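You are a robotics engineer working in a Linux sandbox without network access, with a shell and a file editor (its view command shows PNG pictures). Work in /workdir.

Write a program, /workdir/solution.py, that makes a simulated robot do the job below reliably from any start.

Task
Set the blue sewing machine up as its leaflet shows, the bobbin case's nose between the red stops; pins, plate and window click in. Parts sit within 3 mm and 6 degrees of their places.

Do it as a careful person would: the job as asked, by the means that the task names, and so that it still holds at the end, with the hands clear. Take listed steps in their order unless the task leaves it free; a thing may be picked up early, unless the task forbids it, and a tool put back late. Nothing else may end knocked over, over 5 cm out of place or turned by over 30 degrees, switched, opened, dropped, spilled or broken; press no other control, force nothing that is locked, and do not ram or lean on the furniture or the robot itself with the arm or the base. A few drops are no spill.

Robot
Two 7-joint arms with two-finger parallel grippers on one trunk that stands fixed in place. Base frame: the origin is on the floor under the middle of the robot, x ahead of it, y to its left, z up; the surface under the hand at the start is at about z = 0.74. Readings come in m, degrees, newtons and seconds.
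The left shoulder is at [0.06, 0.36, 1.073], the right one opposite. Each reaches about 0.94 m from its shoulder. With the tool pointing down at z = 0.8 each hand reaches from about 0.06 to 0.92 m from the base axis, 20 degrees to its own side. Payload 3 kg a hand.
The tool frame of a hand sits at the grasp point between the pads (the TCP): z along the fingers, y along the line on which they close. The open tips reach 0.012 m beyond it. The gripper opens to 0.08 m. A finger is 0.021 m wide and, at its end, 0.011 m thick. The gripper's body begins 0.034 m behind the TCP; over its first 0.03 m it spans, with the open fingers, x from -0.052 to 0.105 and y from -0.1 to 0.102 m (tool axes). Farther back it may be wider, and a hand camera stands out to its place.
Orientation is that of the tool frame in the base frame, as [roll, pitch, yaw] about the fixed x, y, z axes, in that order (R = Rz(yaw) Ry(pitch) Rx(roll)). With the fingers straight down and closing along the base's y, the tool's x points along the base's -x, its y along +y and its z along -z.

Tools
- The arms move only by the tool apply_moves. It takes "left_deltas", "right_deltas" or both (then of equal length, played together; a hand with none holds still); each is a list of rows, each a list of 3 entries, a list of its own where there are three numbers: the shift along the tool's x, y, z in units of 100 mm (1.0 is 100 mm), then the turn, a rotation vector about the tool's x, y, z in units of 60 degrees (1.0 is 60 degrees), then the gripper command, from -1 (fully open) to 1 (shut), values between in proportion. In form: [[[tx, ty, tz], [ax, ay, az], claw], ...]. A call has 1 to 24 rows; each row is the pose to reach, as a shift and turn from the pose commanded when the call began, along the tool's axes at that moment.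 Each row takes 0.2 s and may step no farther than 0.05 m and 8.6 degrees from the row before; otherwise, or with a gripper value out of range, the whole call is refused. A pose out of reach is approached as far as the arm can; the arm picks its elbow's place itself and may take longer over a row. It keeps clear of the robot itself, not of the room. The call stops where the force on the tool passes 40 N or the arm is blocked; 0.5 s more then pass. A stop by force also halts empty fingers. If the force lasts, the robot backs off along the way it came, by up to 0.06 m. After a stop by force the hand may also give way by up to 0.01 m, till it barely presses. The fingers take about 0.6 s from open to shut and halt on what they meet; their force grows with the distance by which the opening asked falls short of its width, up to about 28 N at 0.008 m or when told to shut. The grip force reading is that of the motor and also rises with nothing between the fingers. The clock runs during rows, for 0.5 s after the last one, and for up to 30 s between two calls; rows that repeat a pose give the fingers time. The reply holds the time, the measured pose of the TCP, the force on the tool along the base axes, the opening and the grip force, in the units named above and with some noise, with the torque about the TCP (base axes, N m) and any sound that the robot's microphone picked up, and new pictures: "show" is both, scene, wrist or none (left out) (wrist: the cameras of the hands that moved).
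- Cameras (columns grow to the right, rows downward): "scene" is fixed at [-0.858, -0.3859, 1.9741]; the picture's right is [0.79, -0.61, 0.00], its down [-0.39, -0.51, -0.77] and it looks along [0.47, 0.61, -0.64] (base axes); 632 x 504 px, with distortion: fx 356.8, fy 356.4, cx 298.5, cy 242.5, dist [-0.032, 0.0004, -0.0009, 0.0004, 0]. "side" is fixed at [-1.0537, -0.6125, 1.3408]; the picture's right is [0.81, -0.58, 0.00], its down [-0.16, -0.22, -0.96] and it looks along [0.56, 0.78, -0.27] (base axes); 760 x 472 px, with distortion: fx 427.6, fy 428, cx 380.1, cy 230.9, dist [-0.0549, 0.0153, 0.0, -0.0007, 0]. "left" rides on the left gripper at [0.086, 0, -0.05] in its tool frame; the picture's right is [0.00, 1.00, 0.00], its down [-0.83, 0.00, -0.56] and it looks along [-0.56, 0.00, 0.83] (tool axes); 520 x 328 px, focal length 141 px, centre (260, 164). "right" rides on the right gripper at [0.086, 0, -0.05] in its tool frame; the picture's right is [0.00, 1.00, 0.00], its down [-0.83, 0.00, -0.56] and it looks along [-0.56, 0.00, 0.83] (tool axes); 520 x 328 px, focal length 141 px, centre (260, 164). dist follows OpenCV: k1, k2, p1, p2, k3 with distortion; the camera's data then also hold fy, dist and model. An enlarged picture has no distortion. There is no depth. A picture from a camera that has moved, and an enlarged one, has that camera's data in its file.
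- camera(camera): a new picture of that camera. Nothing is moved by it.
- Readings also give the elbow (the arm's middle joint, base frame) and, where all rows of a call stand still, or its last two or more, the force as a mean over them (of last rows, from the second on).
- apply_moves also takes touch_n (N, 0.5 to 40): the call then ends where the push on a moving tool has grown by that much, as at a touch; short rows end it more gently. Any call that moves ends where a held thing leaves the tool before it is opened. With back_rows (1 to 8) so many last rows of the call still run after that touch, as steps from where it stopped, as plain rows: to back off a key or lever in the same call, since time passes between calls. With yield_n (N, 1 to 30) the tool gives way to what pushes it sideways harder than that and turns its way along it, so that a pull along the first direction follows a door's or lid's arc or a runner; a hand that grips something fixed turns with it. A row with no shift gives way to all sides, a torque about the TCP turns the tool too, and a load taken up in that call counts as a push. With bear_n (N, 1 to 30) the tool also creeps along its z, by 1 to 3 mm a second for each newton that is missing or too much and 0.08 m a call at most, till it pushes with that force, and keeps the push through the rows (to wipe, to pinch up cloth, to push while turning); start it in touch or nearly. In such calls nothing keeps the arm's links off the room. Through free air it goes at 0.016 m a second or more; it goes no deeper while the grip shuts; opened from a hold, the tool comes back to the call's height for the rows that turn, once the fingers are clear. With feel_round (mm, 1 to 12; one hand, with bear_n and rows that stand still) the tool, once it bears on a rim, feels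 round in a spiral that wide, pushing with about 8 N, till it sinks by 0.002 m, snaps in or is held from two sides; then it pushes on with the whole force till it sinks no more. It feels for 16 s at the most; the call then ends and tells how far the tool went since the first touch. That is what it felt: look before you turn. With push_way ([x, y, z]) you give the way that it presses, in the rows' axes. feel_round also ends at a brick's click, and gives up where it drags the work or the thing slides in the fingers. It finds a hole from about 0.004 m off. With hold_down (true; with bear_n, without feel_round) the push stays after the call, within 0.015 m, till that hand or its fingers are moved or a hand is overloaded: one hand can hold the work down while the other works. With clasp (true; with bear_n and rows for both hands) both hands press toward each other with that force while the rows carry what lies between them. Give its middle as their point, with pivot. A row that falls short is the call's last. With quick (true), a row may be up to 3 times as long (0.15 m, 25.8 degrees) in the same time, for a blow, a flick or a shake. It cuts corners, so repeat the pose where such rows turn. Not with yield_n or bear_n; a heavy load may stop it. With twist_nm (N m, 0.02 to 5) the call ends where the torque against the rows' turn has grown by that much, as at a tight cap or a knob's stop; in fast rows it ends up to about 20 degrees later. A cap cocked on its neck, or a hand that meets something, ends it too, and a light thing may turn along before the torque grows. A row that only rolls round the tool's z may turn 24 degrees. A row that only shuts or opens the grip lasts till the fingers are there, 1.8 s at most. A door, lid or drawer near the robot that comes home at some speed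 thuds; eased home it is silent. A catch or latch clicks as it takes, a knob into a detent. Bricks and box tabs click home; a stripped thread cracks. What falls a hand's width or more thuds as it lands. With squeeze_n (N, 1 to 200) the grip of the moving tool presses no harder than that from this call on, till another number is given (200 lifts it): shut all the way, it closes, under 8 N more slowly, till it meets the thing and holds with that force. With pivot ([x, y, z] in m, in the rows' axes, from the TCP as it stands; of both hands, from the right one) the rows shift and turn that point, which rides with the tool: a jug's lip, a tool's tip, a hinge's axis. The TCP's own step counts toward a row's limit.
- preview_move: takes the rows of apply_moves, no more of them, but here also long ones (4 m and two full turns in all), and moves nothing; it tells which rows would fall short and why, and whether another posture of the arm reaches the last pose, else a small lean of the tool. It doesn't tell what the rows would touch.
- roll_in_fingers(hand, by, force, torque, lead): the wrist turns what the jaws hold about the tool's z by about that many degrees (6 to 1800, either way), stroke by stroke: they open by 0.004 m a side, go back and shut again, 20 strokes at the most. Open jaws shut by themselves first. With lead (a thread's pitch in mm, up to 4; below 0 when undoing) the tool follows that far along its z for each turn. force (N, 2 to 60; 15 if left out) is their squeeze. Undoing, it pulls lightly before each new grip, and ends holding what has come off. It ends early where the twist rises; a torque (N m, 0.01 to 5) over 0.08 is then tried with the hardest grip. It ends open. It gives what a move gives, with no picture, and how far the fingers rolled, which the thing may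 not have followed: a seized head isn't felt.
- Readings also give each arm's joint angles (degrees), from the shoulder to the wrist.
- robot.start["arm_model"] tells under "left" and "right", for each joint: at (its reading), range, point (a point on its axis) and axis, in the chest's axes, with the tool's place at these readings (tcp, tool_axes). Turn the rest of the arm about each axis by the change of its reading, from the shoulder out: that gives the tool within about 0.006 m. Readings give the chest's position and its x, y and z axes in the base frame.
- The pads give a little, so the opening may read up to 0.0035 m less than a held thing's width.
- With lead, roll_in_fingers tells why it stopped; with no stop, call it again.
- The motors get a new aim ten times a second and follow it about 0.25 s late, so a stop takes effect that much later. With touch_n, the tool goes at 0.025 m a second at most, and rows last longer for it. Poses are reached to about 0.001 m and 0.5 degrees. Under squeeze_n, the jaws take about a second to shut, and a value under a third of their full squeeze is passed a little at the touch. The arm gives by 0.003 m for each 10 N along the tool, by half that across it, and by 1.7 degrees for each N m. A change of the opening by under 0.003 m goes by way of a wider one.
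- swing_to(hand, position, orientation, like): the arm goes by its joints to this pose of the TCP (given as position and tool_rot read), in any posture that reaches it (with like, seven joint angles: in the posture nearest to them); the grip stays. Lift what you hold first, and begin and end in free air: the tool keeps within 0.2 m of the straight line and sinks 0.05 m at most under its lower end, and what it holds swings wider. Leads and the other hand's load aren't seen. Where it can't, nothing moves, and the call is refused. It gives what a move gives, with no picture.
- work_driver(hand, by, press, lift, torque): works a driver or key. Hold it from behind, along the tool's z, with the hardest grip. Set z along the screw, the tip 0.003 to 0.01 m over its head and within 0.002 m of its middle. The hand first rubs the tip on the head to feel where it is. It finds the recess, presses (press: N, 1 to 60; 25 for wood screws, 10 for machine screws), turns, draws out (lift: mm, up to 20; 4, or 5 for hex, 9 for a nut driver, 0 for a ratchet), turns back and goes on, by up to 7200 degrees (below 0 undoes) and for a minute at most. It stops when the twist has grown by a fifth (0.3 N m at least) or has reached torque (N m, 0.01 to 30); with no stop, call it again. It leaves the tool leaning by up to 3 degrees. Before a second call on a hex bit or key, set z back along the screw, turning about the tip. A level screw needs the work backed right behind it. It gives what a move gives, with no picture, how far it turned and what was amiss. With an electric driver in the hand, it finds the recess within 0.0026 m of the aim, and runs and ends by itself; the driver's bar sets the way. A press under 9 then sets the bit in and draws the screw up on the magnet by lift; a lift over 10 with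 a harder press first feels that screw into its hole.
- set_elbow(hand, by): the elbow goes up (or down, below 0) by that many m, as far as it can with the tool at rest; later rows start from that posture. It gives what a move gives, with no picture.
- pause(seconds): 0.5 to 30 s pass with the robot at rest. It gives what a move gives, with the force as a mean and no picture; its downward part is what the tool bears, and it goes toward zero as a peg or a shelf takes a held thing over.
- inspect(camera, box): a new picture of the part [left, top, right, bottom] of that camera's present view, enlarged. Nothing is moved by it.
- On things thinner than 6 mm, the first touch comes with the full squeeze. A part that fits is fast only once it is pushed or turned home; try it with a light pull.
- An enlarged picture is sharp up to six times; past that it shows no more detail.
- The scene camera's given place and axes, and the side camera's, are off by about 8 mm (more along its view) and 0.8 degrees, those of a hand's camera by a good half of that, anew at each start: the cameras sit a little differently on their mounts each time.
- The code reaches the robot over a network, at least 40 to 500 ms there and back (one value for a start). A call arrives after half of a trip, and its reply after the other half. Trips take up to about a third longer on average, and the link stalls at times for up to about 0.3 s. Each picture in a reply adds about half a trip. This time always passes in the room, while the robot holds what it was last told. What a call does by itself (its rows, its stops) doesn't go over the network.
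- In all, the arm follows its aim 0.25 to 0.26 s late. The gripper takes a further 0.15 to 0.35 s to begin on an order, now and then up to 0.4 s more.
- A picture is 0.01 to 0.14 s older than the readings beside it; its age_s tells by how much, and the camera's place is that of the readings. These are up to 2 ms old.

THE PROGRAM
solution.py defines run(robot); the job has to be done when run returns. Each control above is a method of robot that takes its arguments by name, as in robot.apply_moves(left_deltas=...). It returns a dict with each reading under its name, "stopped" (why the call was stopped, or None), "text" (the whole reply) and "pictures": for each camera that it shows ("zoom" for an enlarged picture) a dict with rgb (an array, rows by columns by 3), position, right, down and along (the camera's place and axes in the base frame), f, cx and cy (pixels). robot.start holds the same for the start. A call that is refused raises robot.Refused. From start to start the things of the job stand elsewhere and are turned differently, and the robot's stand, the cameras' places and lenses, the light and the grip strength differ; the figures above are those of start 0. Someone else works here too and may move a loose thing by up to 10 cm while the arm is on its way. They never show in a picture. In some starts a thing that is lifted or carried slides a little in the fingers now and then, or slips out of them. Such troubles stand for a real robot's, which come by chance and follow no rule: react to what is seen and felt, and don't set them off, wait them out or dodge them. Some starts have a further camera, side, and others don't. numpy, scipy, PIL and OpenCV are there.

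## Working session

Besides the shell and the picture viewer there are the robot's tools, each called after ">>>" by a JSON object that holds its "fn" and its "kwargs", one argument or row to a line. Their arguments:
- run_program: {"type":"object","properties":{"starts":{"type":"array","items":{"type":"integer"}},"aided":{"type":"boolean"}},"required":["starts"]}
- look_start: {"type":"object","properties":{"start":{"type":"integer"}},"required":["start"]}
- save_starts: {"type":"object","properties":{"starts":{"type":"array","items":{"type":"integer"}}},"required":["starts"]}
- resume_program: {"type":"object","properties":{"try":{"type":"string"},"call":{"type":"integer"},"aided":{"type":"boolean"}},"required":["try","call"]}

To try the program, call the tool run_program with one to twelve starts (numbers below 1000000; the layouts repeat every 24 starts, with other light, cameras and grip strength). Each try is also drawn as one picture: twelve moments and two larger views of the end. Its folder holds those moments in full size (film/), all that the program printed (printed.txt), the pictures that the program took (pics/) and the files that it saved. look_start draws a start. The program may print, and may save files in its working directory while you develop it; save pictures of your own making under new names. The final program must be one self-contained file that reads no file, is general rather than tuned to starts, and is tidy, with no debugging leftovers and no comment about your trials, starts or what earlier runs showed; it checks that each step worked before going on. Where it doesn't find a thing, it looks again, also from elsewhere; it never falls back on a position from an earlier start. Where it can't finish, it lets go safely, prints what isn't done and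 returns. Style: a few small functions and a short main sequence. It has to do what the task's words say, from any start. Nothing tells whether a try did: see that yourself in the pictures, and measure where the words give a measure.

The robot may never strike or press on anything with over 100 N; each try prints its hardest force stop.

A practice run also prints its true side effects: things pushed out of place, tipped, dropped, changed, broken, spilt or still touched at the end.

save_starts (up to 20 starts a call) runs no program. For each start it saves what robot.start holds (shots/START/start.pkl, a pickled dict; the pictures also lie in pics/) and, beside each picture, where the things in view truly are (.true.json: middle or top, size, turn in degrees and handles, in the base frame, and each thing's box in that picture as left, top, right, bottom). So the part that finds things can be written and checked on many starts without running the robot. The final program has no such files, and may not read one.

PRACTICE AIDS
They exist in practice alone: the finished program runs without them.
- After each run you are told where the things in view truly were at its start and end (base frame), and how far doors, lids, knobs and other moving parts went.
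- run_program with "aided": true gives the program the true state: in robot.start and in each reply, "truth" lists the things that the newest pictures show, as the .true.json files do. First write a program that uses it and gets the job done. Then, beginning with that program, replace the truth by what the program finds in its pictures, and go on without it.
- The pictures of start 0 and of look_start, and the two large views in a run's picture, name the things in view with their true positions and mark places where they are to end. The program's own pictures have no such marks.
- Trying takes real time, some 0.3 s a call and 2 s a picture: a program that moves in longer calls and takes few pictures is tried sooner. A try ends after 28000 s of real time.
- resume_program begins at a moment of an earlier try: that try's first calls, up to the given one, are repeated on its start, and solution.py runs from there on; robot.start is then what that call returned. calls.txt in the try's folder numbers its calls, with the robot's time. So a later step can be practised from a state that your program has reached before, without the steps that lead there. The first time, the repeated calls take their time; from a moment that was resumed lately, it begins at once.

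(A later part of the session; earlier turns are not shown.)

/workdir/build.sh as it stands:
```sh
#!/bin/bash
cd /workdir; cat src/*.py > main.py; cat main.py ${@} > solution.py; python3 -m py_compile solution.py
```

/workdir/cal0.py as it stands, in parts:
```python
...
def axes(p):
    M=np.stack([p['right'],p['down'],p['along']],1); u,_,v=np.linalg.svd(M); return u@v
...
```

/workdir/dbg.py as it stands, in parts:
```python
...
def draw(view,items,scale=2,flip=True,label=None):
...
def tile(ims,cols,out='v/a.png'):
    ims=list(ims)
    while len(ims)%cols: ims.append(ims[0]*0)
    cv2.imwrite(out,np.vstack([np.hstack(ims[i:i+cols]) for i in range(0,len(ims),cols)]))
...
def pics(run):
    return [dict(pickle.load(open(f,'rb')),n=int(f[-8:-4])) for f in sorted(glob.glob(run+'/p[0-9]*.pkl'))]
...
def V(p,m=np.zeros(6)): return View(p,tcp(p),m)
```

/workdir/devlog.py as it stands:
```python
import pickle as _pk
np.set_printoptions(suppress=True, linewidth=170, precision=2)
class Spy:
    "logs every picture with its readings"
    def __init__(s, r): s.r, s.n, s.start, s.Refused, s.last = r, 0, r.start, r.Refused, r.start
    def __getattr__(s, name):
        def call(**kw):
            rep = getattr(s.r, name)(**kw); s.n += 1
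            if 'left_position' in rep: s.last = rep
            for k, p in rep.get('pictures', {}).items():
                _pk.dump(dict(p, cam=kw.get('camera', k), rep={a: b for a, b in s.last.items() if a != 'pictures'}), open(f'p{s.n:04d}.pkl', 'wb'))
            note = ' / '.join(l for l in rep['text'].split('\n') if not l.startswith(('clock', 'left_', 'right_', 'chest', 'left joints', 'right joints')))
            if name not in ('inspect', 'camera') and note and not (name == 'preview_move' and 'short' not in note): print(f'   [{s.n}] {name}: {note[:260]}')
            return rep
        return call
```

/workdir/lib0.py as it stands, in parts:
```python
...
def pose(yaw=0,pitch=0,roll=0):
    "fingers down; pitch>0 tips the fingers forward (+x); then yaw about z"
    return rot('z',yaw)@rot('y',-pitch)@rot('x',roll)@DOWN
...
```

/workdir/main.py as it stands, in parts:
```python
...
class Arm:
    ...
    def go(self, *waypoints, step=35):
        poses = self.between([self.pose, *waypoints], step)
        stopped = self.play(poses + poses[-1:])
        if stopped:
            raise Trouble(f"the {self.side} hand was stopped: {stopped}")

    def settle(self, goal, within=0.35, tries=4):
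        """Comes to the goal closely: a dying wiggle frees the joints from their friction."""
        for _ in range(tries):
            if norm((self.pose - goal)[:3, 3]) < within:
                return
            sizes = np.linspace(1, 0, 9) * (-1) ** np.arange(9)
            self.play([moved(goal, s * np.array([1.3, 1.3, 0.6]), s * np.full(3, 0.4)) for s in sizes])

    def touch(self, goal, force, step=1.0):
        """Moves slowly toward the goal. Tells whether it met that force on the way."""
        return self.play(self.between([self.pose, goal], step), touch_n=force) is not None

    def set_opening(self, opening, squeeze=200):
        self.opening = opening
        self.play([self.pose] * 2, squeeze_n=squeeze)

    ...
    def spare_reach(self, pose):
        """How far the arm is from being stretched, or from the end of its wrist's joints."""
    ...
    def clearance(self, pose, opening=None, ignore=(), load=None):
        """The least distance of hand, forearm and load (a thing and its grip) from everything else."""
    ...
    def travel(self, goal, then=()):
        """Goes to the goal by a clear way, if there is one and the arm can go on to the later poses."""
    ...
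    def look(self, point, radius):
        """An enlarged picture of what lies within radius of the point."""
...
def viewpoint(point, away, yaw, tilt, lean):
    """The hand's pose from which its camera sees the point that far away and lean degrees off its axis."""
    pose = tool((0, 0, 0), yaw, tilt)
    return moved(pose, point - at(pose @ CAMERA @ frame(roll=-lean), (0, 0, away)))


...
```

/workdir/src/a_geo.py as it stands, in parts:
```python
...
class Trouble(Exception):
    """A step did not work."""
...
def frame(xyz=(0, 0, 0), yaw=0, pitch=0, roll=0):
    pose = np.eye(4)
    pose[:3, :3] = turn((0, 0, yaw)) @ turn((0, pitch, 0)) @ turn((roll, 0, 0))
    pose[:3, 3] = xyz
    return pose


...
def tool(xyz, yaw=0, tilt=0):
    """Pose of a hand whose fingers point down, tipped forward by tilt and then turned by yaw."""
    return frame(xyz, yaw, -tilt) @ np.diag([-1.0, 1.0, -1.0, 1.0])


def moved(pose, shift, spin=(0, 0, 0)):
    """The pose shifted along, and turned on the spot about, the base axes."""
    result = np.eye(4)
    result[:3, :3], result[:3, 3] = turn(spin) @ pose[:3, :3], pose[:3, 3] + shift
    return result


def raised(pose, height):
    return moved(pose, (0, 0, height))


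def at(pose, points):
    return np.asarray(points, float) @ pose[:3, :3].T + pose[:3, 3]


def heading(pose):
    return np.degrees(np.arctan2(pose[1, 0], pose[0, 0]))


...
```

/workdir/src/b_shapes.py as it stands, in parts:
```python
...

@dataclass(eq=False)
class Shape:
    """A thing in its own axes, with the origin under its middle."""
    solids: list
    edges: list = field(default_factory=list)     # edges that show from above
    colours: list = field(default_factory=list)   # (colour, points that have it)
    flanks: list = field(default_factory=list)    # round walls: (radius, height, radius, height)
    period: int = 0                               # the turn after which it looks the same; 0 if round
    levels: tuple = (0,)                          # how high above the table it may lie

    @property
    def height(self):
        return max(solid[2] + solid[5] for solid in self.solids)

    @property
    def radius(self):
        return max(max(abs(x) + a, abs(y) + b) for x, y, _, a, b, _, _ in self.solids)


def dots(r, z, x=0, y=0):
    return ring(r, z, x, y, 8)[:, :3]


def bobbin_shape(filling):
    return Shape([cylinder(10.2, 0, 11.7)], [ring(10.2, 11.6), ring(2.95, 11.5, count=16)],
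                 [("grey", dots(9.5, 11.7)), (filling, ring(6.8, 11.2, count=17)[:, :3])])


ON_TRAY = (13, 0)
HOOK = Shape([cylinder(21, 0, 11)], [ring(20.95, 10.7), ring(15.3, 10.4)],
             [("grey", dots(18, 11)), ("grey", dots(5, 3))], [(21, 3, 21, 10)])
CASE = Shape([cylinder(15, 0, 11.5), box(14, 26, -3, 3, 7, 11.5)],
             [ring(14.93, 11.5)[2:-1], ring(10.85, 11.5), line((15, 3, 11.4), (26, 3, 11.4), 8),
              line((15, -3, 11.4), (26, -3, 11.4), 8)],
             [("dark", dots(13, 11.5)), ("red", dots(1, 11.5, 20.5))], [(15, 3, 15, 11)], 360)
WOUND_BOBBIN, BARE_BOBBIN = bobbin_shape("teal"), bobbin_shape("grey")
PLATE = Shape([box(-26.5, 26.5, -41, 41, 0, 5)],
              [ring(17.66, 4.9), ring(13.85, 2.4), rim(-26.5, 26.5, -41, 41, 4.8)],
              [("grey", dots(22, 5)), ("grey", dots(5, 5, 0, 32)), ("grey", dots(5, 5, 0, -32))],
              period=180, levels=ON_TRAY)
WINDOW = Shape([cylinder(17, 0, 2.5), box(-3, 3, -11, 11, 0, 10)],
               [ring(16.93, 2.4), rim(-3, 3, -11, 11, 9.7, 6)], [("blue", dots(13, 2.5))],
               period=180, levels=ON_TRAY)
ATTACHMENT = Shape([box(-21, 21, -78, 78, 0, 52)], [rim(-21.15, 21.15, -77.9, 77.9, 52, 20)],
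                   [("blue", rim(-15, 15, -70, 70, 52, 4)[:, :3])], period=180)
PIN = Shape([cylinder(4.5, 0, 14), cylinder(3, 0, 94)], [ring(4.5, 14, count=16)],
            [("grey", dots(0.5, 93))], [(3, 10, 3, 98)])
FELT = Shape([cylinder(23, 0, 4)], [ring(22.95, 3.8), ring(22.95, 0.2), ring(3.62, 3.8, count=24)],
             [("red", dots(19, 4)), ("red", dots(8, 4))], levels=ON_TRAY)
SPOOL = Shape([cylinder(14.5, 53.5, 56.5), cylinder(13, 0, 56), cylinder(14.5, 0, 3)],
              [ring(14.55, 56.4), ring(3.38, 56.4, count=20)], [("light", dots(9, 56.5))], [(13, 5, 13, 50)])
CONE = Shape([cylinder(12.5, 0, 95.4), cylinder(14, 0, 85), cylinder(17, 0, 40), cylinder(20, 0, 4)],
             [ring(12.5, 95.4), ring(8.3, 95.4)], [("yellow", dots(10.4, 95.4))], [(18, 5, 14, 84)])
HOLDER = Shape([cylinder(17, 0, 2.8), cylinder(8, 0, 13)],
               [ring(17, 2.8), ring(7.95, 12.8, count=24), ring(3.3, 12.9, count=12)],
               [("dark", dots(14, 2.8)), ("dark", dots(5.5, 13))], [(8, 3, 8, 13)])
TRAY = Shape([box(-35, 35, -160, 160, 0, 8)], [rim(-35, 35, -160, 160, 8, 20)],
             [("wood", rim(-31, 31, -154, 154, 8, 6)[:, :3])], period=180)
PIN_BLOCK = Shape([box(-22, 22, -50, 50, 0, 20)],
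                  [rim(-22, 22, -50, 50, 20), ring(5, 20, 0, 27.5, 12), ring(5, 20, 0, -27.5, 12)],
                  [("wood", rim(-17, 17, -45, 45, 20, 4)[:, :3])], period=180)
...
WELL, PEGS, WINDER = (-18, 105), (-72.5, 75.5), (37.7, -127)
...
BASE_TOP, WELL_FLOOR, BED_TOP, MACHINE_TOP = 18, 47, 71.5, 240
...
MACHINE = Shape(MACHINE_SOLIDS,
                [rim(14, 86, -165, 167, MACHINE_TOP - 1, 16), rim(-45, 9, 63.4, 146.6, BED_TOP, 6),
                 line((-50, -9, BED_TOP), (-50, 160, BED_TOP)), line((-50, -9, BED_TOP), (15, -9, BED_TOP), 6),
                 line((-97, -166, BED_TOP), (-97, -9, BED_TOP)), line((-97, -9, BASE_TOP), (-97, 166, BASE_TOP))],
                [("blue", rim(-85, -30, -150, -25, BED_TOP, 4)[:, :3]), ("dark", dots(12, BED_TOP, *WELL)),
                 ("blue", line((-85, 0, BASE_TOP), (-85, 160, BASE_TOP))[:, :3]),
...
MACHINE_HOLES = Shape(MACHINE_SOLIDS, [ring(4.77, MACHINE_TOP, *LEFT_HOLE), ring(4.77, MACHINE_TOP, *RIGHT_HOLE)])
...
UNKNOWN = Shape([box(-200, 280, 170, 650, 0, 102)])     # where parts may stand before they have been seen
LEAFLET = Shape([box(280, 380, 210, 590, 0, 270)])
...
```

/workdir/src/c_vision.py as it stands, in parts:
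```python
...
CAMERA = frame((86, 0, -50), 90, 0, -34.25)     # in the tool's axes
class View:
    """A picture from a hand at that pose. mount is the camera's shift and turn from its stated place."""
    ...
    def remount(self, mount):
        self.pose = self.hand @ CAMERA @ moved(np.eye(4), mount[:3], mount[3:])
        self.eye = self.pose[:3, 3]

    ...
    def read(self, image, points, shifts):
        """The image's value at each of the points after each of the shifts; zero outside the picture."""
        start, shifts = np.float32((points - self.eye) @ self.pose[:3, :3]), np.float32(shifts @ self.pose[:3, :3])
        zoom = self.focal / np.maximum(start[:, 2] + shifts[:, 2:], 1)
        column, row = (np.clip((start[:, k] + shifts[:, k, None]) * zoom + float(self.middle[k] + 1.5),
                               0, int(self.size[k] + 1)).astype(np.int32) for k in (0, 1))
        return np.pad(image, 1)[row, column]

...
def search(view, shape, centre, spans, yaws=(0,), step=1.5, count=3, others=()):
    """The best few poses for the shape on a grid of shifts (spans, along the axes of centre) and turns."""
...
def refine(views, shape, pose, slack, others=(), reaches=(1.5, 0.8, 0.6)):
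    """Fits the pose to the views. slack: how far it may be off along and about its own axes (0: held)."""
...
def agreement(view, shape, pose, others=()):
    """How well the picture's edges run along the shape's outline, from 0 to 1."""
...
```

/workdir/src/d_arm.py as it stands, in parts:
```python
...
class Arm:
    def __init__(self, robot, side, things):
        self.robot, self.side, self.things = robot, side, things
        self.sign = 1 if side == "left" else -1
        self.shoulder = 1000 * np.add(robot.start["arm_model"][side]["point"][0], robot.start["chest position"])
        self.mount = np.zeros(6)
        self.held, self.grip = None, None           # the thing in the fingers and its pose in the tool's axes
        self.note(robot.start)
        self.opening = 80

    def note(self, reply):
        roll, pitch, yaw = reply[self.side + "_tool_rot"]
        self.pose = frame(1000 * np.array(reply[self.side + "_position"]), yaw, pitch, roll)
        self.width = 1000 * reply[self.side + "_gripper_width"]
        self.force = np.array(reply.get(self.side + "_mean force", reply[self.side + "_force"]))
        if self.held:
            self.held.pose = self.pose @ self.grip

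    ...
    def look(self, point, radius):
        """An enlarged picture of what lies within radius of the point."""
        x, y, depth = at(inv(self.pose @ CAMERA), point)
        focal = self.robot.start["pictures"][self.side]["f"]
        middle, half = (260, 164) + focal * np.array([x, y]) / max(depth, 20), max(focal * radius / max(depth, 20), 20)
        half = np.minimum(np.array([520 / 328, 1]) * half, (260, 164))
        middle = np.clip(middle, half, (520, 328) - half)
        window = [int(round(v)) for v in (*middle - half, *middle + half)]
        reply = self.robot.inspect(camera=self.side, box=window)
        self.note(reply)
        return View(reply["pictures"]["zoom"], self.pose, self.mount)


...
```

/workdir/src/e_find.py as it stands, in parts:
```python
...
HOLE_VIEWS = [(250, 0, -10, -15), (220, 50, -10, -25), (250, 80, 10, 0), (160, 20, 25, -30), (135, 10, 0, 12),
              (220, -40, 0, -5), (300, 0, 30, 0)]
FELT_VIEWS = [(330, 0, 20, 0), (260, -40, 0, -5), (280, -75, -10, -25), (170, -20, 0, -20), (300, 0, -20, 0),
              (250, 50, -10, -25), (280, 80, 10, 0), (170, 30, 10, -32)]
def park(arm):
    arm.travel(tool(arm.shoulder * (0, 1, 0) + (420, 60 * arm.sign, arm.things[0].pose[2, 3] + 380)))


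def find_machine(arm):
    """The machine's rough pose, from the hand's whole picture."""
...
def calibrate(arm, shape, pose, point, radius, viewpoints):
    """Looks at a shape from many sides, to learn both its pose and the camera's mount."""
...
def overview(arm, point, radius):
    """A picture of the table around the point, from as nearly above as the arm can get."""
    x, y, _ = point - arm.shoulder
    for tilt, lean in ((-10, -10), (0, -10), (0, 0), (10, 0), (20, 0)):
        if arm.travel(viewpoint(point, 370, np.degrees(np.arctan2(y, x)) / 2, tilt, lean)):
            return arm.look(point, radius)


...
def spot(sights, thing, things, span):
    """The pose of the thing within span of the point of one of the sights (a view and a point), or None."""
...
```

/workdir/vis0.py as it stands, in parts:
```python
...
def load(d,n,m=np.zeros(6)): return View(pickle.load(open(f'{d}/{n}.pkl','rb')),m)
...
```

```bash
cd /workdir; python3 - <<'E'
s=open('src/b_shapes.py').read()
a=s.index('@dataclass(eq=False)\nclass Thing')
s=s[:a]+'''@dataclass
class Hold:
    """A way to hold a thing."""
    width: float
    height: float                 # of the finger tips above the thing's bottom
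    tilts: tuple                  # of the hand, the best first
    yaws: tuple = tuple(range(0, 360, 15))
    offset: tuple = (0, 0)        # of the tips from the thing's middle, in the hand's level axes
    gap: float = 6                # between each open finger and the thing

    def grip(self, yaw, tilt):
        """The thing's pose in the tool's axes."""
        tips = frame(yaw=yaw) @ tool((*self.offset, self.height), 0, tilt)
        return inv(tips @ frame((-np.clip(tilt / 4, -6, 6), 0, -12)))


@dataclass(eq=False)
class Thing:
    name: str
    shape: Shape
    pose: np.ndarray = None       # None while its place is not known
    seated: bool = False

    def distance(self, points):
        return distance(self.shape.solids, at(inv(self.pose), points))


'''
open('src/b_shapes.py','w').write(s)
s=open('src/e_find.py').read()
s+='''def survey(arm, wanted):
    """Looks the table over and notes the places of the wanted things."""
    machine = arm.things[0]
    sights = []
    for x, y in ((-75, 230), (95, 230), (95, 490), (-75, 490)):
        point = at(machine.pose, (x, y, 0))
        sights.append((overview(arm, point, 125), point))
    return [sight for sight in sights if sight[0]]


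'''
open('src/e_find.py','w').write(s)
E
cat > d1.py <<'E'
def dump(name, robot, *state):
    left, right = state[:2]
    left.robot = right.robot = None
    _pk.dump(state, open(f"/workdir/ck/{name}.pkl", "wb"))
    left.robot = right.robot = robot
    print("checkpoint", name, robot.n)
def restore(name, robot):
    state = _pk.load(open(f"/workdir/ck/{name}.pkl", "rb"))
    for arm in state[:2]: arm.robot = robot; arm.note(robot.start)
    return state
def prepare(robot):
    machine = Thing("machine", MACHINE)
    things = [machine]
    left, right = Arm(robot, "left", things), Arm(robot, "right", things)
    machine.pose = find_machine(right)
    leaflet, unknown = Thing("leaflet", LEAFLET, machine.pose), Thing("unknown", UNKNOWN, machine.pose)
    things += [leaflet, unknown]
    park(left)
    machine.pose = calibrate(right, MACHINE_HOLES, machine.pose, (52, -20, MACHINE_TOP), 45, HOLE_VIEWS)
    park(right)
    sights = survey(left, ())
    felt = spot(sights, Thing("", FELT), things, 160)
    calibrate(left, FELT, felt, (0, 0, 4), 30, FELT_VIEWS)
    for view, _ in sights: view.remount(left.mount)
    things.remove(unknown)
    for name, shape in [('felt',FELT),('felt2',FELT),('plate',PLATE),('cone',CONE),('attachment',ATTACHMENT),('block',PIN_BLOCK),('case',CASE),('spool',SPOOL),('window',WINDOW),('wound',WOUND_BOBBIN),('hook',HOOK),('bare',BARE_BOBBIN),('holder',HOLDER)]:
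        t = Thing(name, shape); things.append(t); t.pose = spot(sights, t, things, 160)
        print(name, t.pose[:3, 3], round(heading(t.pose)), round(t.score, 2))
    d = {t.name: t for t in things}
    p = d['plate'].pose
    things.append(Thing('tray', TRAY, frame(p[:3, 3] - (0, 0, 13) - 90 * p[:3, 1] * np.sign(p[1, 1]), heading(p))))
    for k, y in enumerate((27.5, -27.5)): things.append(Thing(f'pin{k}', PIN, d['block'].pose @ frame((0, y, 6))))
    return left, right, {t.name: t for t in things}
E
cat > d2.py <<'E'
def run(robot):
    robot = Spy(robot)
    left, right, T = prepare(robot)
    dump('s0_survey', robot, left, right, T)
E
python3 - <<'E'
s=open('/workdir/src/d_arm.py').read()
s=s.replace('''        focal = self.robot.start["pictures"][self.side]["f"]
        middle, half = (260, 164) + focal * np.array([x, y]) / max(depth, 20), max(focal * radius / max(depth, 20), 20)
''','''        scale = self.focal / max(depth, 20)
        middle, half = (260, 164) + scale * np.array([x, y]), max(scale * radius, 20)
''').replace('''        self.mount = np.zeros(6)
''','''        self.focal, self.mount = robot.start["pictures"][side]["f"], np.zeros(6)
''').replace("x, y, depth = at(inv(self.pose @ CAMERA), point)","x, y, depth = at(inv(self.pose @ CAMERA), point) - self.mount[:3]")
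open('/workdir/src/d_arm.py','w').write(s)
E
mkdir -p ck; ./build.sh devlog.py d1.py d2.py
```

```text
(no output)
```

>>> {"fn": "run_program", "kwargs": {
  "starts": [0]
}}

```text
start 0: the program crashed; ended at 6 s after 7 calls; force stops 0; side effects: none; picture: runs/011_start0/film.png
truly, at the start (base frame, m): rotary hook middle [0.564, 0.068, 0.746], turned -2.0 degrees; bobbin case middle [0.568, 0.171, 0.746], turned 163.0 degrees; wound bobbin middle [0.561, 0.228, 0.746], turned -105.0 degrees; bare bobbin middle [0.564, 0.324, 0.746], turned -115.0 degrees; flat-bed attachment middle [0.812, 0.263, 0.766], turned 92.0 degrees; spool felt middle [0.69, 0.18, 0.755], turned -90.0 degrees; spool felt middle [0.69, 0.11, 0.755], turned -90.0 degrees; sewing cone middle [0.804, 0.398, 0.788], turned 13.0 degrees; thread spool middle [0.712, 0.015, 0.768], turned 77.0 degrees; spool holder middle [0.63, 0.004, 0.746], turned -112.0 degrees; hook plate middle [0.69, 0.315, 0.755], turned -90.0 degrees; bobbin window middle [0.69, 0.235, 0.758], turned -90.0 degrees; spool pin middle [0.837, 0.102, 0.793], turned -86.0 degrees; spool pin middle [0.84, 0.047, 0.793], turned -86.0 degrees; blue sewing machine stitch dial middle [0.665, -0.312, 0.875], turned to 0.0 degrees (shut 0.0, open 240.0); blue sewing machine handwheel middle [0.708, -0.374, 0.925], turned to 0.0 degrees (shut 0.0, open 360.0)
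truly, at the end (base frame, m): rotary hook middle [0.564, 0.068, 0.746], turned -2.0 degrees; bobbin case middle [0.568, 0.171, 0.746], turned 163.0 degrees; wound bobbin middle [0.561, 0.228, 0.746], turned -105.0 degrees; bare bobbin middle [0.564, 0.324, 0.746], turned -115.0 degrees; flat-bed attachment middle [0.812, 0.263, 0.766], turned 92.0 degrees; spool felt middle [0.69, 0.18, 0.755], turned -90.0 degrees; spool felt middle [0.69, 0.11, 0.755], turned -90.0 degrees; sewing cone middle [0.804, 0.398, 0.788], turned 13.0 degrees; thread spool middle [0.712, 0.015, 0.768], turned 77.0 degrees; spool holder middle [0.63, 0.004, 0.746], turned -112.0 degrees; hook plate middle [0.69, 0.315, 0.755], turned -90.0 degrees; bobbin window middle [0.69, 0.235, 0.758], turned -90.0 degrees; spool pin middle [0.837, 0.102, 0.793], turned -86.0 degrees; spool pin middle [0.84, 0.047, 0.793], turned -86.0 degrees; blue sewing machine handwheel middle [0.708, -0.374, 0.925], turned to 0.0 degrees (shut 0.0, open 360.0); blue sewing machine stitch dial middle [0.665, -0.312, 0.875], turned to 0.0 degrees (shut 0.0, open 240.0)
truly, parts that move: blue sewing machine stitch dial turns from 0 (shut) to 240 (open) degrees: 0 at the start, 0 to 0 on the way, 0 at the end; blue sewing machine handwheel turns from 0 (shut) to 360 (open) degrees: 0 at the start, 0 to 0 on the way, 0 at the end
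Traceback (most recent call last):
  File "solution.py", line 705, in run
    left, right, T = prepare(robot)
                     ~~~~~~~^^^^^^^
  File "solution.py", line 688, in prepare
    machine.pose = calibrate(right, MACHINE_HOLES, machine.pose, (52, -20, MACHINE_TOP), 45, HOLE_VIEWS)
                   ~~~~~~~~~^^^^^^^^^^^^^^^^^^^^^^^^^^^^^^^^^^^^^^^^^^^^^^^^^^^^^^^^^^^^^^^^^^^^^^^^^^^^
  File "solution.py", line 609, in calibrate
    views = [arm.look(target, radius) for away, yaw, tilt, lean in viewpoints
             ~~~~~~~~^^^^^^^^^^^^^^^^
  File "solution.py", line 573, in look
    self.note(reply)
    ~~~~~~~~~^^^^^^^
  File "solution.py", line 443, in note
    roll, pitch, yaw = reply[self.side + "_tool_rot"]
                       ~~~~~^^^^^^^^^^^^^^^^^^^^^^^^^
KeyError: 'right_tool_rot'
```

```bash
cd /workdir; python3 - <<'E'
s=open('src/d_arm.py').read()
s=s.replace('''        reply = self.robot.inspect(camera=self.side, box=window)
        self.note(reply)
        return View(reply["pictures"]["zoom"], self.pose, self.mount)''','''        return View(self.robot.inspect(camera=self.side, box=window)["pictures"]["zoom"], self.pose, self.mount)''')
open('src/d_arm.py','w').write(s)
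E
cat >> d1.py <<'E'
import sys as _sys, types as _types
_m = _sys.modules.setdefault('sol', _types.ModuleType('sol'))
for _c in (Arm, Thing, Shape, Hold): _c.__module__ = 'sol'; setattr(_m, _c.__name__, _c)
SHAPES = {k: v for k, v in globals().items() if isinstance(v, Shape)}
Shape.__reduce__ = lambda s: (_shape, ([k for k, v in SHAPES.items() if v is s][0],))
def _shape(k): return SHAPES[k]
_shape.__module__ = 'sol'; _m._shape = _shape
E
./build.sh devlog.py d1.py d2.py
```

```text
(no output)
```

>>> {"fn": "run_program", "kwargs": {
  "starts": [0]
}}

```text
start 0: the program ran to its end; ended at 60 s after 57 calls; force stops 0; side effects: none; picture: runs/012_start0/film.png
truly, at the start (base frame, m): rotary hook middle [0.564, 0.068, 0.746], turned -2.0 degrees; bobbin case middle [0.568, 0.171, 0.746], turned 163.0 degrees; wound bobbin middle [0.561, 0.228, 0.746], turned -105.0 degrees; bare bobbin middle [0.564, 0.324, 0.746], turned -115.0 degrees; flat-bed attachment middle [0.812, 0.263, 0.766], turned 92.0 degrees; spool felt middle [0.69, 0.18, 0.755], turned -90.0 degrees; spool felt middle [0.69, 0.11, 0.755], turned -90.0 degrees; sewing cone middle [0.804, 0.398, 0.788], turned 13.0 degrees; thread spool middle [0.712, 0.015, 0.768], turned 77.0 degrees; spool holder middle [0.63, 0.004, 0.746], turned -112.0 degrees; hook plate middle [0.69, 0.315, 0.755], turned -90.0 degrees; bobbin window middle [0.69, 0.235, 0.758], turned -90.0 degrees; spool pin middle [0.837, 0.102, 0.793], turned -86.0 degrees; spool pin middle [0.84, 0.047, 0.793], turned -86.0 degrees; blue sewing machine stitch dial middle [0.665, -0.312, 0.875], turned to 0.0 degrees (shut 0.0, open 240.0); blue sewing machine handwheel middle [0.708, -0.374,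 0.925], turned to 0.0 degrees (shut 0.0, open 360.0)
truly, at the end (base frame, m): rotary hook middle [0.564, 0.068, 0.746], turned -2.0 degrees; bobbin case middle [0.568, 0.171, 0.746], turned 163.0 degrees; wound bobbin middle [0.561, 0.228, 0.746], turned -105.0 degrees; bare bobbin middle [0.564, 0.324, 0.746], turned -115.0 degrees; flat-bed attachment middle [0.812, 0.263, 0.766], turned 92.0 degrees; spool felt middle [0.69, 0.18, 0.755], turned -90.0 degrees; spool felt middle [0.69, 0.11, 0.755], turned -90.0 degrees; sewing cone middle [0.804, 0.398, 0.788], turned 13.0 degrees; thread spool middle [0.712, 0.015, 0.768], turned 77.0 degrees; spool holder middle [0.63, 0.004, 0.746], turned -112.0 degrees; hook plate middle [0.69, 0.315, 0.755], turned -90.0 degrees; bobbin window middle [0.69, 0.235, 0.758], turned -90.0 degrees; spool pin middle [0.837, 0.102, 0.793], turned -86.0 degrees; spool pin middle [0.84, 0.047, 0.793], turned -86.0 degrees; small parts board middle [0.69, 0.225, 0.746], turned -90.0 degrees; spool pin block middle [0.839, 0.074, 0.751], turned -86.0 degrees
truly, parts that move: blue sewing machine stitch dial turns from 0 (shut) to 240 (open) degrees: 0 at the start, 0 to 0 on the way, 0 at the end; blue sewing machine handwheel turns from 0 (shut) to 360 (open) degrees: 0 at the start, 0 to 0 on the way, 0 at the end
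right 6 [-0.27  0.44 -3.02  0.35 -0.3   0.22] [ 657.9  -199.92  740.22] -0.03 0.0856957577506876
left 7 [ 0.71  3.98 -0.14  0.38 -0.11  0.33] [689.92 109.84 752.8 ] -0.33 0.19630471546957165
felt [689.71 109.51 753.22] 0 1.04
felt2 [689.78 179.44 753.22] 0 1.04
plate [689.97 315.04 753.22] 0 1.11
cone [803.32 397.46 740.22] 0 0.94
attachment [810.5  262.26 740.22] 3 0.87
block [839.31  74.36 740.22] 4 0.81
case [569.42 175.42 740.22] -109 0.86
spool [711.95  15.68 740.22] 0 0.93
window [689.6  235.17 753.22] 0 0.94
wound [560.56 227.83 740.22] 0 0.96
hook [563.15  67.99 740.22] 0 0.96
bare [564.23 324.3  740.22] 0 0.82
holder [629.23   4.13 740.22] 0 0.81
checkpoint s0_survey 57
```

```bash
cd /workdir; cat > src/f_handle.py <<'E'
# ---------------------------------------------------------------- picking up

def room(arm, hand, hold, thing):
    """How well the arm can come down to that pose, with open fingers round the thing; under 0 if it can't."""
    reach = min(arm.spare_reach(hand), arm.spare_reach(raised(hand, 30)) + 8)
    if reach < 0:
        return reach
    gap = min(arm.clearance(raised(hand, up), hold.width + 2 * hold.gap, [thing]) for up in (0, 25, 60))
    return min(gap, 12) * min(1, reach / 40) if gap > 0 else gap


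def grips(arm, thing, pose, hold):
    """The room for each usable (yaw, tilt) of the hand on the thing at that pose."""
    rooms = {way: room(arm, pose @ inv(hold.grip(*way)), hold, thing) for way in product(hold.yaws, hold.tilts)}
    return {way: value for way, value in rooms.items() if value > 0}


def measure(arm, thing, span=10, slack=(3, 3, 0, 0, 0, 5)):
    """Finds the thing near its noted pose in a close picture. Tells whether it is there."""
    shape = thing.shape
    view = arm.look(at(thing.pose, (0, 0, shape.height / 2)), max(shape.radius, shape.height / 2) + span)
    yaws = (-6, -3, 0, 3, 6) if shape.period else (0,)
    for pose in search(view, shape, thing.pose, (span, span, 0), yaws, 1, 1):
        pose = refine([view], shape, pose, np.multiply(slack, (1, 1, 1, 1, 1, bool(shape.period))))
        print("measure", thing.name, pose[:3, 3], pose[:3, 3] - thing.pose[:3, 3], round(heading(pose), 1), round(agreement(view, shape, pose), 2))
        if agreement(view, shape, pose) > 0.5:
            thing.pose = pose
            return True
    return False


def grasp(arm, thing, hold, way, squeeze=200):
    grip = hold.grip(*way)
    arm.opening = hold.width + 2 * hold.gap
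    if not arm.travel(raised(thing.pose @ inv(grip), 50), [thing.pose @ inv(grip)]):
        raise Trouble("no way")
    measure(arm, thing)
    hand = thing.pose @ inv(grip)
    arm.go(raised(hand, thing.shape.height - hold.height + 8))
    if arm.touch(hand, 4, 3):
        print("touched", (arm.pose - hand)[:3, 3], arm.force)
    arm.settle(hand, 0.7, 1)
    print("at grasp", (arm.pose - hand)[:3, 3])
    arm.set_opening(0, squeeze)
    print("width", arm.width, "force", arm.force)
    taken = inv(arm.pose) @ thing.pose
    taken[1, 3] = grip[1, 3]
    arm.held, arm.grip = thing, taken
    arm.go(raised(arm.pose, 40))


E
cat > d2.py <<'E'
def run(robot):
    robot = Spy(robot)
    left, right, T = restore('s0_survey', robot)
    M = T['machine'].pose
    hook = T['hook']
    hold = Hold(42, 5.7, (27,), gap=3)
    g = grips(left, hook, hook.pose, hold); print({k: round(v, 1) for k, v in g.items()})
    seat = M @ frame((*WELL, WELL_FLOOR))
    for yaw in (-30, -15, 0, 15, 30): print(yaw, [round(room(left, seat @ inv(hold.grip(yaw, t)), hold, hook), 1) for t in (20, 24, 27, 30)])
    way = max(g, key=lambda w: g[w] - abs((w[0] + 180) % 360 - 180) / 100)
    grasp(left, hook, hold, way)
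    print(left.width)
    left.look(at(hook.pose, (0, 0, 5)), 28)
    left.grip = left.grip @ frame(yaw=way[0]); 
    hand = seat @ inv(left.grip)
    print(left.travel(raised(hand, 40)))
    left.look(at(hook.pose, (0, 0, 5)), 28)
    left.go(raised(hand, 7)); left.settle(raised(hand, 5))
    print((left.pose - hand)[:3, 3])
    print(left.touch(raised(hand, -2), 3), (left.pose - hand)[:3, 3], left.force)
    left.set_opening(46)
    print(left.width, left.force)
    left.held = None; hook.pose = seat; hook.seated = True
    left.go(raised(left.pose, 60))
    left.travel(viewpoint(seat[:3, 3], 220, 0, 10, -25))
    measure(left, hook, 6)
    dump('s0_hook', robot, left, right, T)
E
./build.sh devlog.py d1.py d2.py
```

```text
(no output)
```

>>> {"fn": "resume_program", "kwargs": {
  "try": "012_start0",
  "call": 57
}}

```text
start 0: the program crashed; ended at 77 s after 13 calls; force stops 1, the hardest at 40 N; side effects: sm body is still touched; sm hook is still touched; picture: runs/013_start0/film.png
truly, at the start (base frame, m): rotary hook middle [0.564, 0.068, 0.746], turned -2.0 degrees; bobbin case middle [0.568, 0.171, 0.746], turned 163.0 degrees; wound bobbin middle [0.561, 0.228, 0.746], turned -105.0 degrees; bare bobbin middle [0.564, 0.324, 0.746], turned -115.0 degrees; flat-bed attachment middle [0.812, 0.263, 0.766], turned 92.0 degrees; spool felt middle [0.69, 0.18, 0.755], turned -90.0 degrees; spool felt middle [0.69, 0.11, 0.755], turned -90.0 degrees; sewing cone middle [0.804, 0.398, 0.788], turned 13.0 degrees; thread spool middle [0.712, 0.015, 0.768], turned 77.0 degrees; spool holder middle [0.63, 0.004, 0.746], turned -112.0 degrees; hook plate middle [0.69, 0.315, 0.755], turned -90.0 degrees; bobbin window middle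 [0.69, 0.235, 0.758], turned -90.0 degrees; spool pin middle [0.837, 0.102, 0.793], turned -86.0 degrees; spool pin middle [0.84, 0.047, 0.793], turned -86.0 degrees; blue sewing machine stitch dial middle [0.665, -0.312, 0.875], turned to 0.0 degrees (shut 0.0, open 240.0); blue sewing machine handwheel middle [0.708, -0.374, 0.925], turned to 0.0 degrees (shut 0.0, open 360.0)
truly, at the end (base frame, m): rotary hook middle [0.639, -0.095, 0.8], turned -2.0 degrees; bobbin case middle [0.568, 0.171, 0.746], turned 163.0 degrees; wound bobbin middle [0.561, 0.228, 0.746], turned -105.0 degrees; bare bobbin middle [0.564, 0.324, 0.746], turned -115.0 degrees; flat-bed attachment middle [0.812, 0.263, 0.766], turned 92.0 degrees; spool felt middle [0.69, 0.18, 0.755], turned -90.0 degrees; spool felt middle [0.69, 0.11, 0.755], turned -90.0 degrees; sewing cone middle [0.804, 0.398, 0.788], turned 13.0 degrees; thread spool middle [0.712, 0.015, 0.768], turned 77.0 degrees; spool holder middle [0.63, 0.004, 0.746], turned -112.0 degrees; hook plate middle [0.69, 0.315, 0.755], turned -90.0 degrees; bobbin window middle [0.69, 0.235, 0.758], turned -90.0 degrees; spool pin middle [0.837, 0.102, 0.793], turned -86.0 degrees; spool pin middle [0.84, 0.047, 0.793], turned -86.0 degrees; blue sewing machine middle [0.658, -0.2, 0.869], turned -90.0 degrees; blue sewing machine stitch dial middle [0.665, -0.312, 0.875], turned to 0.0 degrees (shut 0.0, open 240.0)
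truly, parts that move: blue sewing machine stitch dial turns from 0 (shut) to 240 (open) degrees: 0 at the start, 0 to 0 on the way, 0 at the end; blue sewing machine handwheel turns from 0 (shut) to 360 (open) degrees: 0 at the start, 0 to 0 on the way, 0 at the end
{(0, 27): 12, (15, 27): 12, (30, 27): 12, (45, 27): np.float64(6.1), (60, 27): np.float64(4.6), (150, 27): np.float64(5.8), (165, 27): np.float64(8.9), (225, 27): np.float64(6.6), (240, 27): 12, (255, 27): np.float64(3.1), (270, 27): np.float64(3.1), (285, 27): np.float64(6.4), (300, 27): 12, (315, 27): 12, (330, 27): np.float64(11.7), (345, 27): 12}
-30 [np.float64(-9.0), np.float64(-7.2), np.float64(-4.7), np.float64(-4.4)]
-15 [np.float64(-5.4), np.float64(-2.4), np.float64(-3.0), np.float64(-3.1)]
0 [np.float64(-3.0), np.float64(-2.4), np.float64(-3.0), np.float64(-3.7)]
15 [np.float64(-5.4), np.float64(-2.4), np.float64(-3.0), np.float64(-3.7)]
30 [np.float64(-15.5), np.float64(-10.5), np.float64(-10.1), np.float64(-6.6)]
measure hook [563.69  67.98 740.22] [ 0.54 -0.01  0.  ] 0.0 0.8
at grasp [-0.69 -0.48 -0.24]
width 41.4 force [ 0.16 -0.11 -0.07]
41.4
True
   [13] apply_moves: stops so far: 1, the hardest at 40 N / stopped in row 2 (left hand): the force on the tool passed its limit at 40 N (the readings are from after the stop); the commanded pose is now the measured one
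Traceback (most recent call last):
  File "solution.py", line 776, in run
    left.go(raised(hand, 7)); left.settle(raised(hand, 5))
    ~~~~~~~^^^^^^^^^^^^^^^^^
  File "solution.py", line 483, in go
    raise Trouble(f"the {self.side} hand was stopped: {stopped}")
<run_path>.Trouble: the left hand was stopped: stopped in row 2 (left hand): the force on the tool passed its limit at 40 N (the readings are from after the stop); the commanded pose is now the measured one
```

```bash
cd /workdir; ls runs/013_start0 runs/013_start0/film; python3 - <<'E'
from dbg import *
P=pics('runs/013_start0')
ims=[draw(V(p),[],1.5,label=str(p['n'])) for p in P]
for n in ('hand2','hand3'):
    p=pickle.load(open(f'runs/006_start0/{n}.pkl','rb')); ims.append(cv2.resize(p['rgb'][::-1,::-1,::-1],None,fx=1.5,fy=1.5))
tile(ims,2)
E
```

```text
runs/013_start0:
calls.txt
film
film.png
p0003.pkl
p0009.pkl
p0012.pkl
pics
printed.txt
solution.py

runs/013_start0/film:
00_0s.png
01_6s.png
02_11s.png
03_24s.png
04_31s.png
05_38s.png
06_44s.png
07_53s.png
08_60s.png
09_71s.png
10_77s.png
11_77s.png
```

View /workdir/v/a.png

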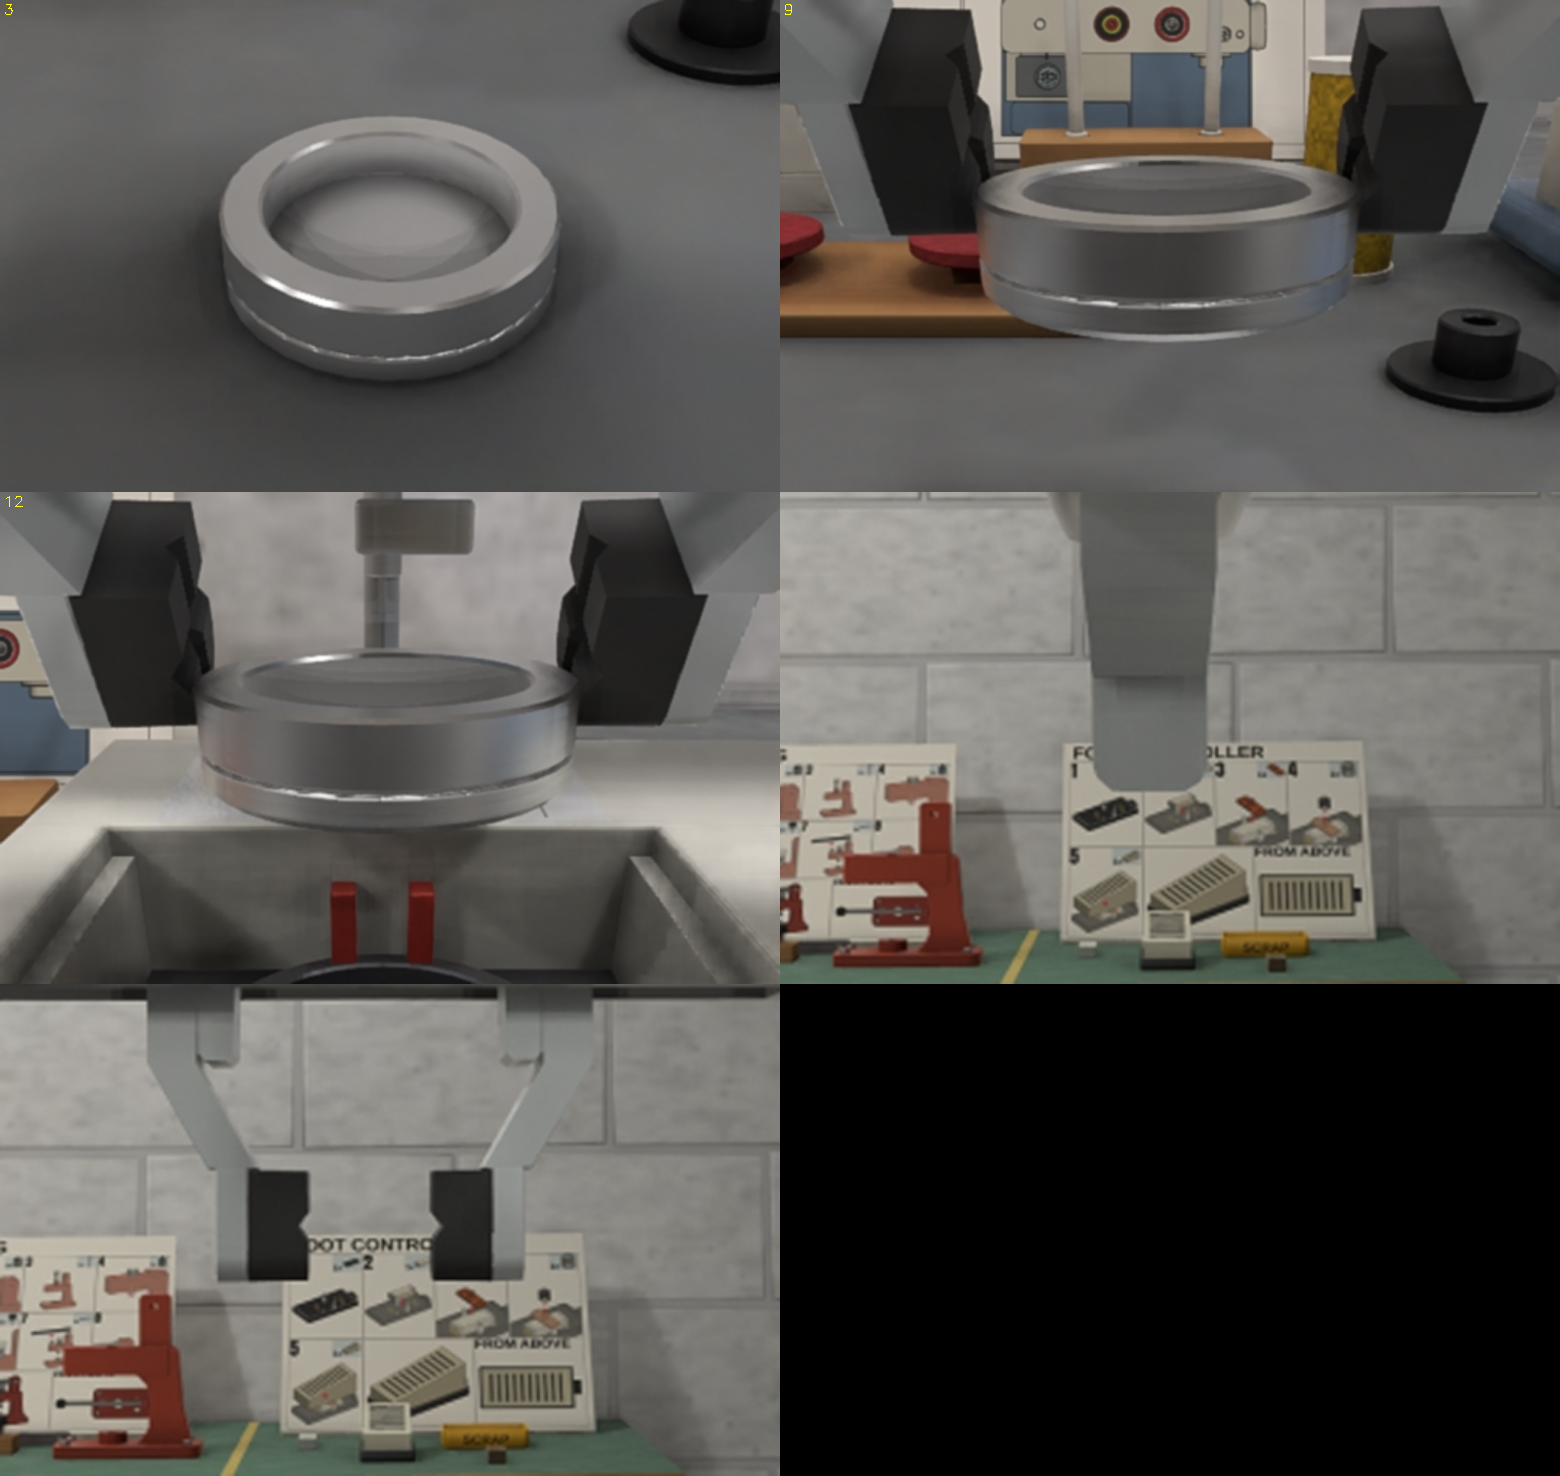

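View /workdir/runs/013_start0/film.png

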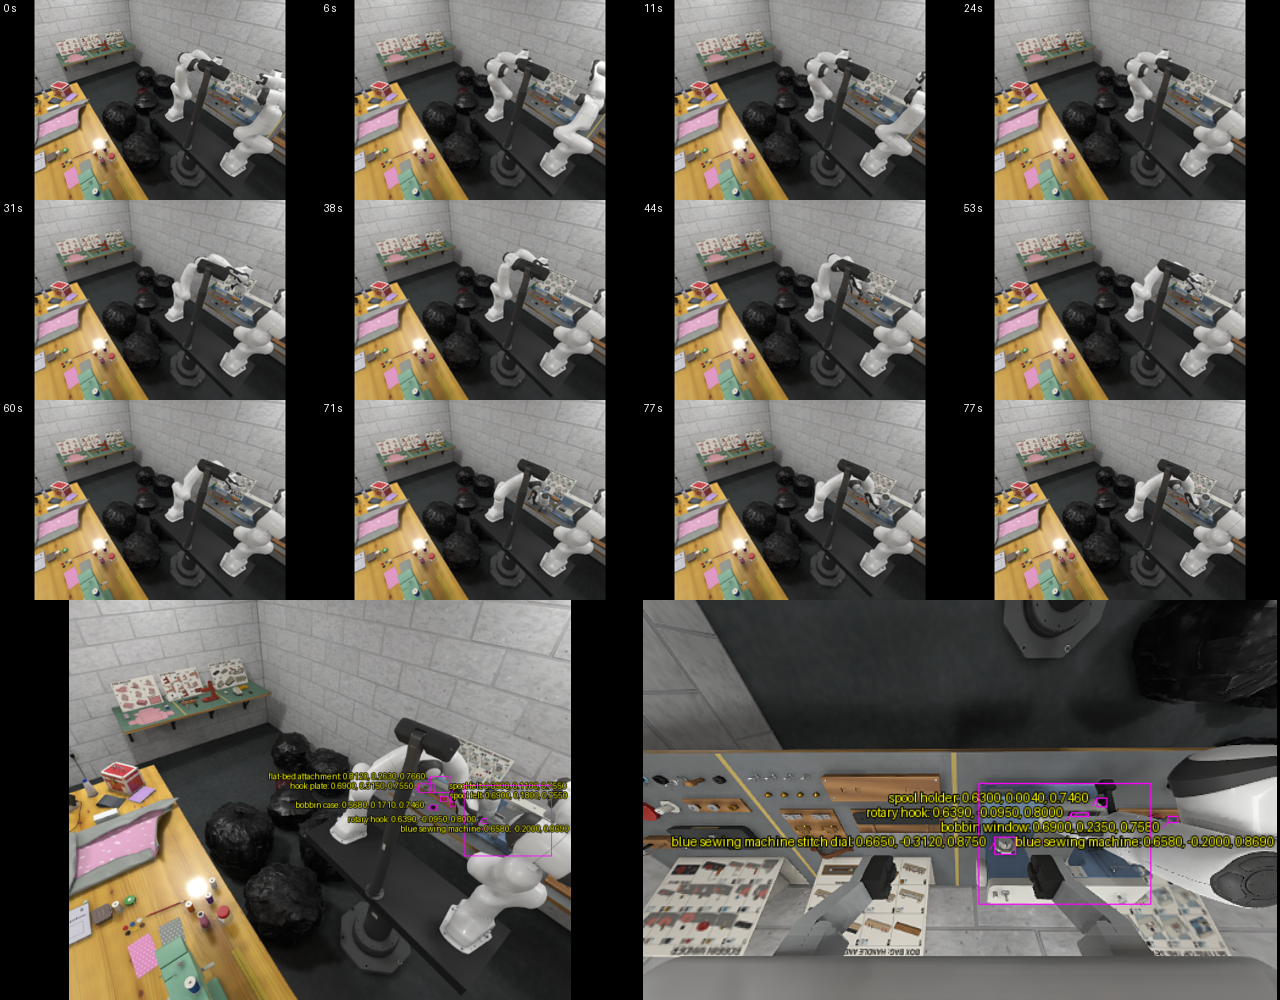

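```bash
cd /workdir; tail -5 runs/013_start0/calls.txt; cat > d2.py <<'E'
def run(robot):
    robot = Spy(robot)
    left, right, T = restore('s0_survey', robot)
    left.opening = 0
    top = left.pose
    def probe(p, name):
        left.go(raised(p, -15)); left.settle(raised(p, -18))
        t = left.touch(raised(p, -42), 3)
        print(name, t, left.pose[:3, 3], 'F', left.force, robot.last['left_wrist_torque'], left.width)
        left.look(left.pose[:3, 3], 45)
        left.go(top)
    print(top[:3, 3])
    probe(top, 'straight')
    probe(moved(top, (0, 1, 0)), 'y+1')
    probe(moved(top, (0, -1, 0)), 'y-1')
    probe(moved(top, (-2, 0, 0)), 'x-2')
E
./build.sh devlog.py d1.py d2.py
```

```text
66 71.8 s inspect
67 72.5 s preview_move
68 75.4 s apply_moves
69 75.5 s inspect
70 76.6 s apply_moves
```

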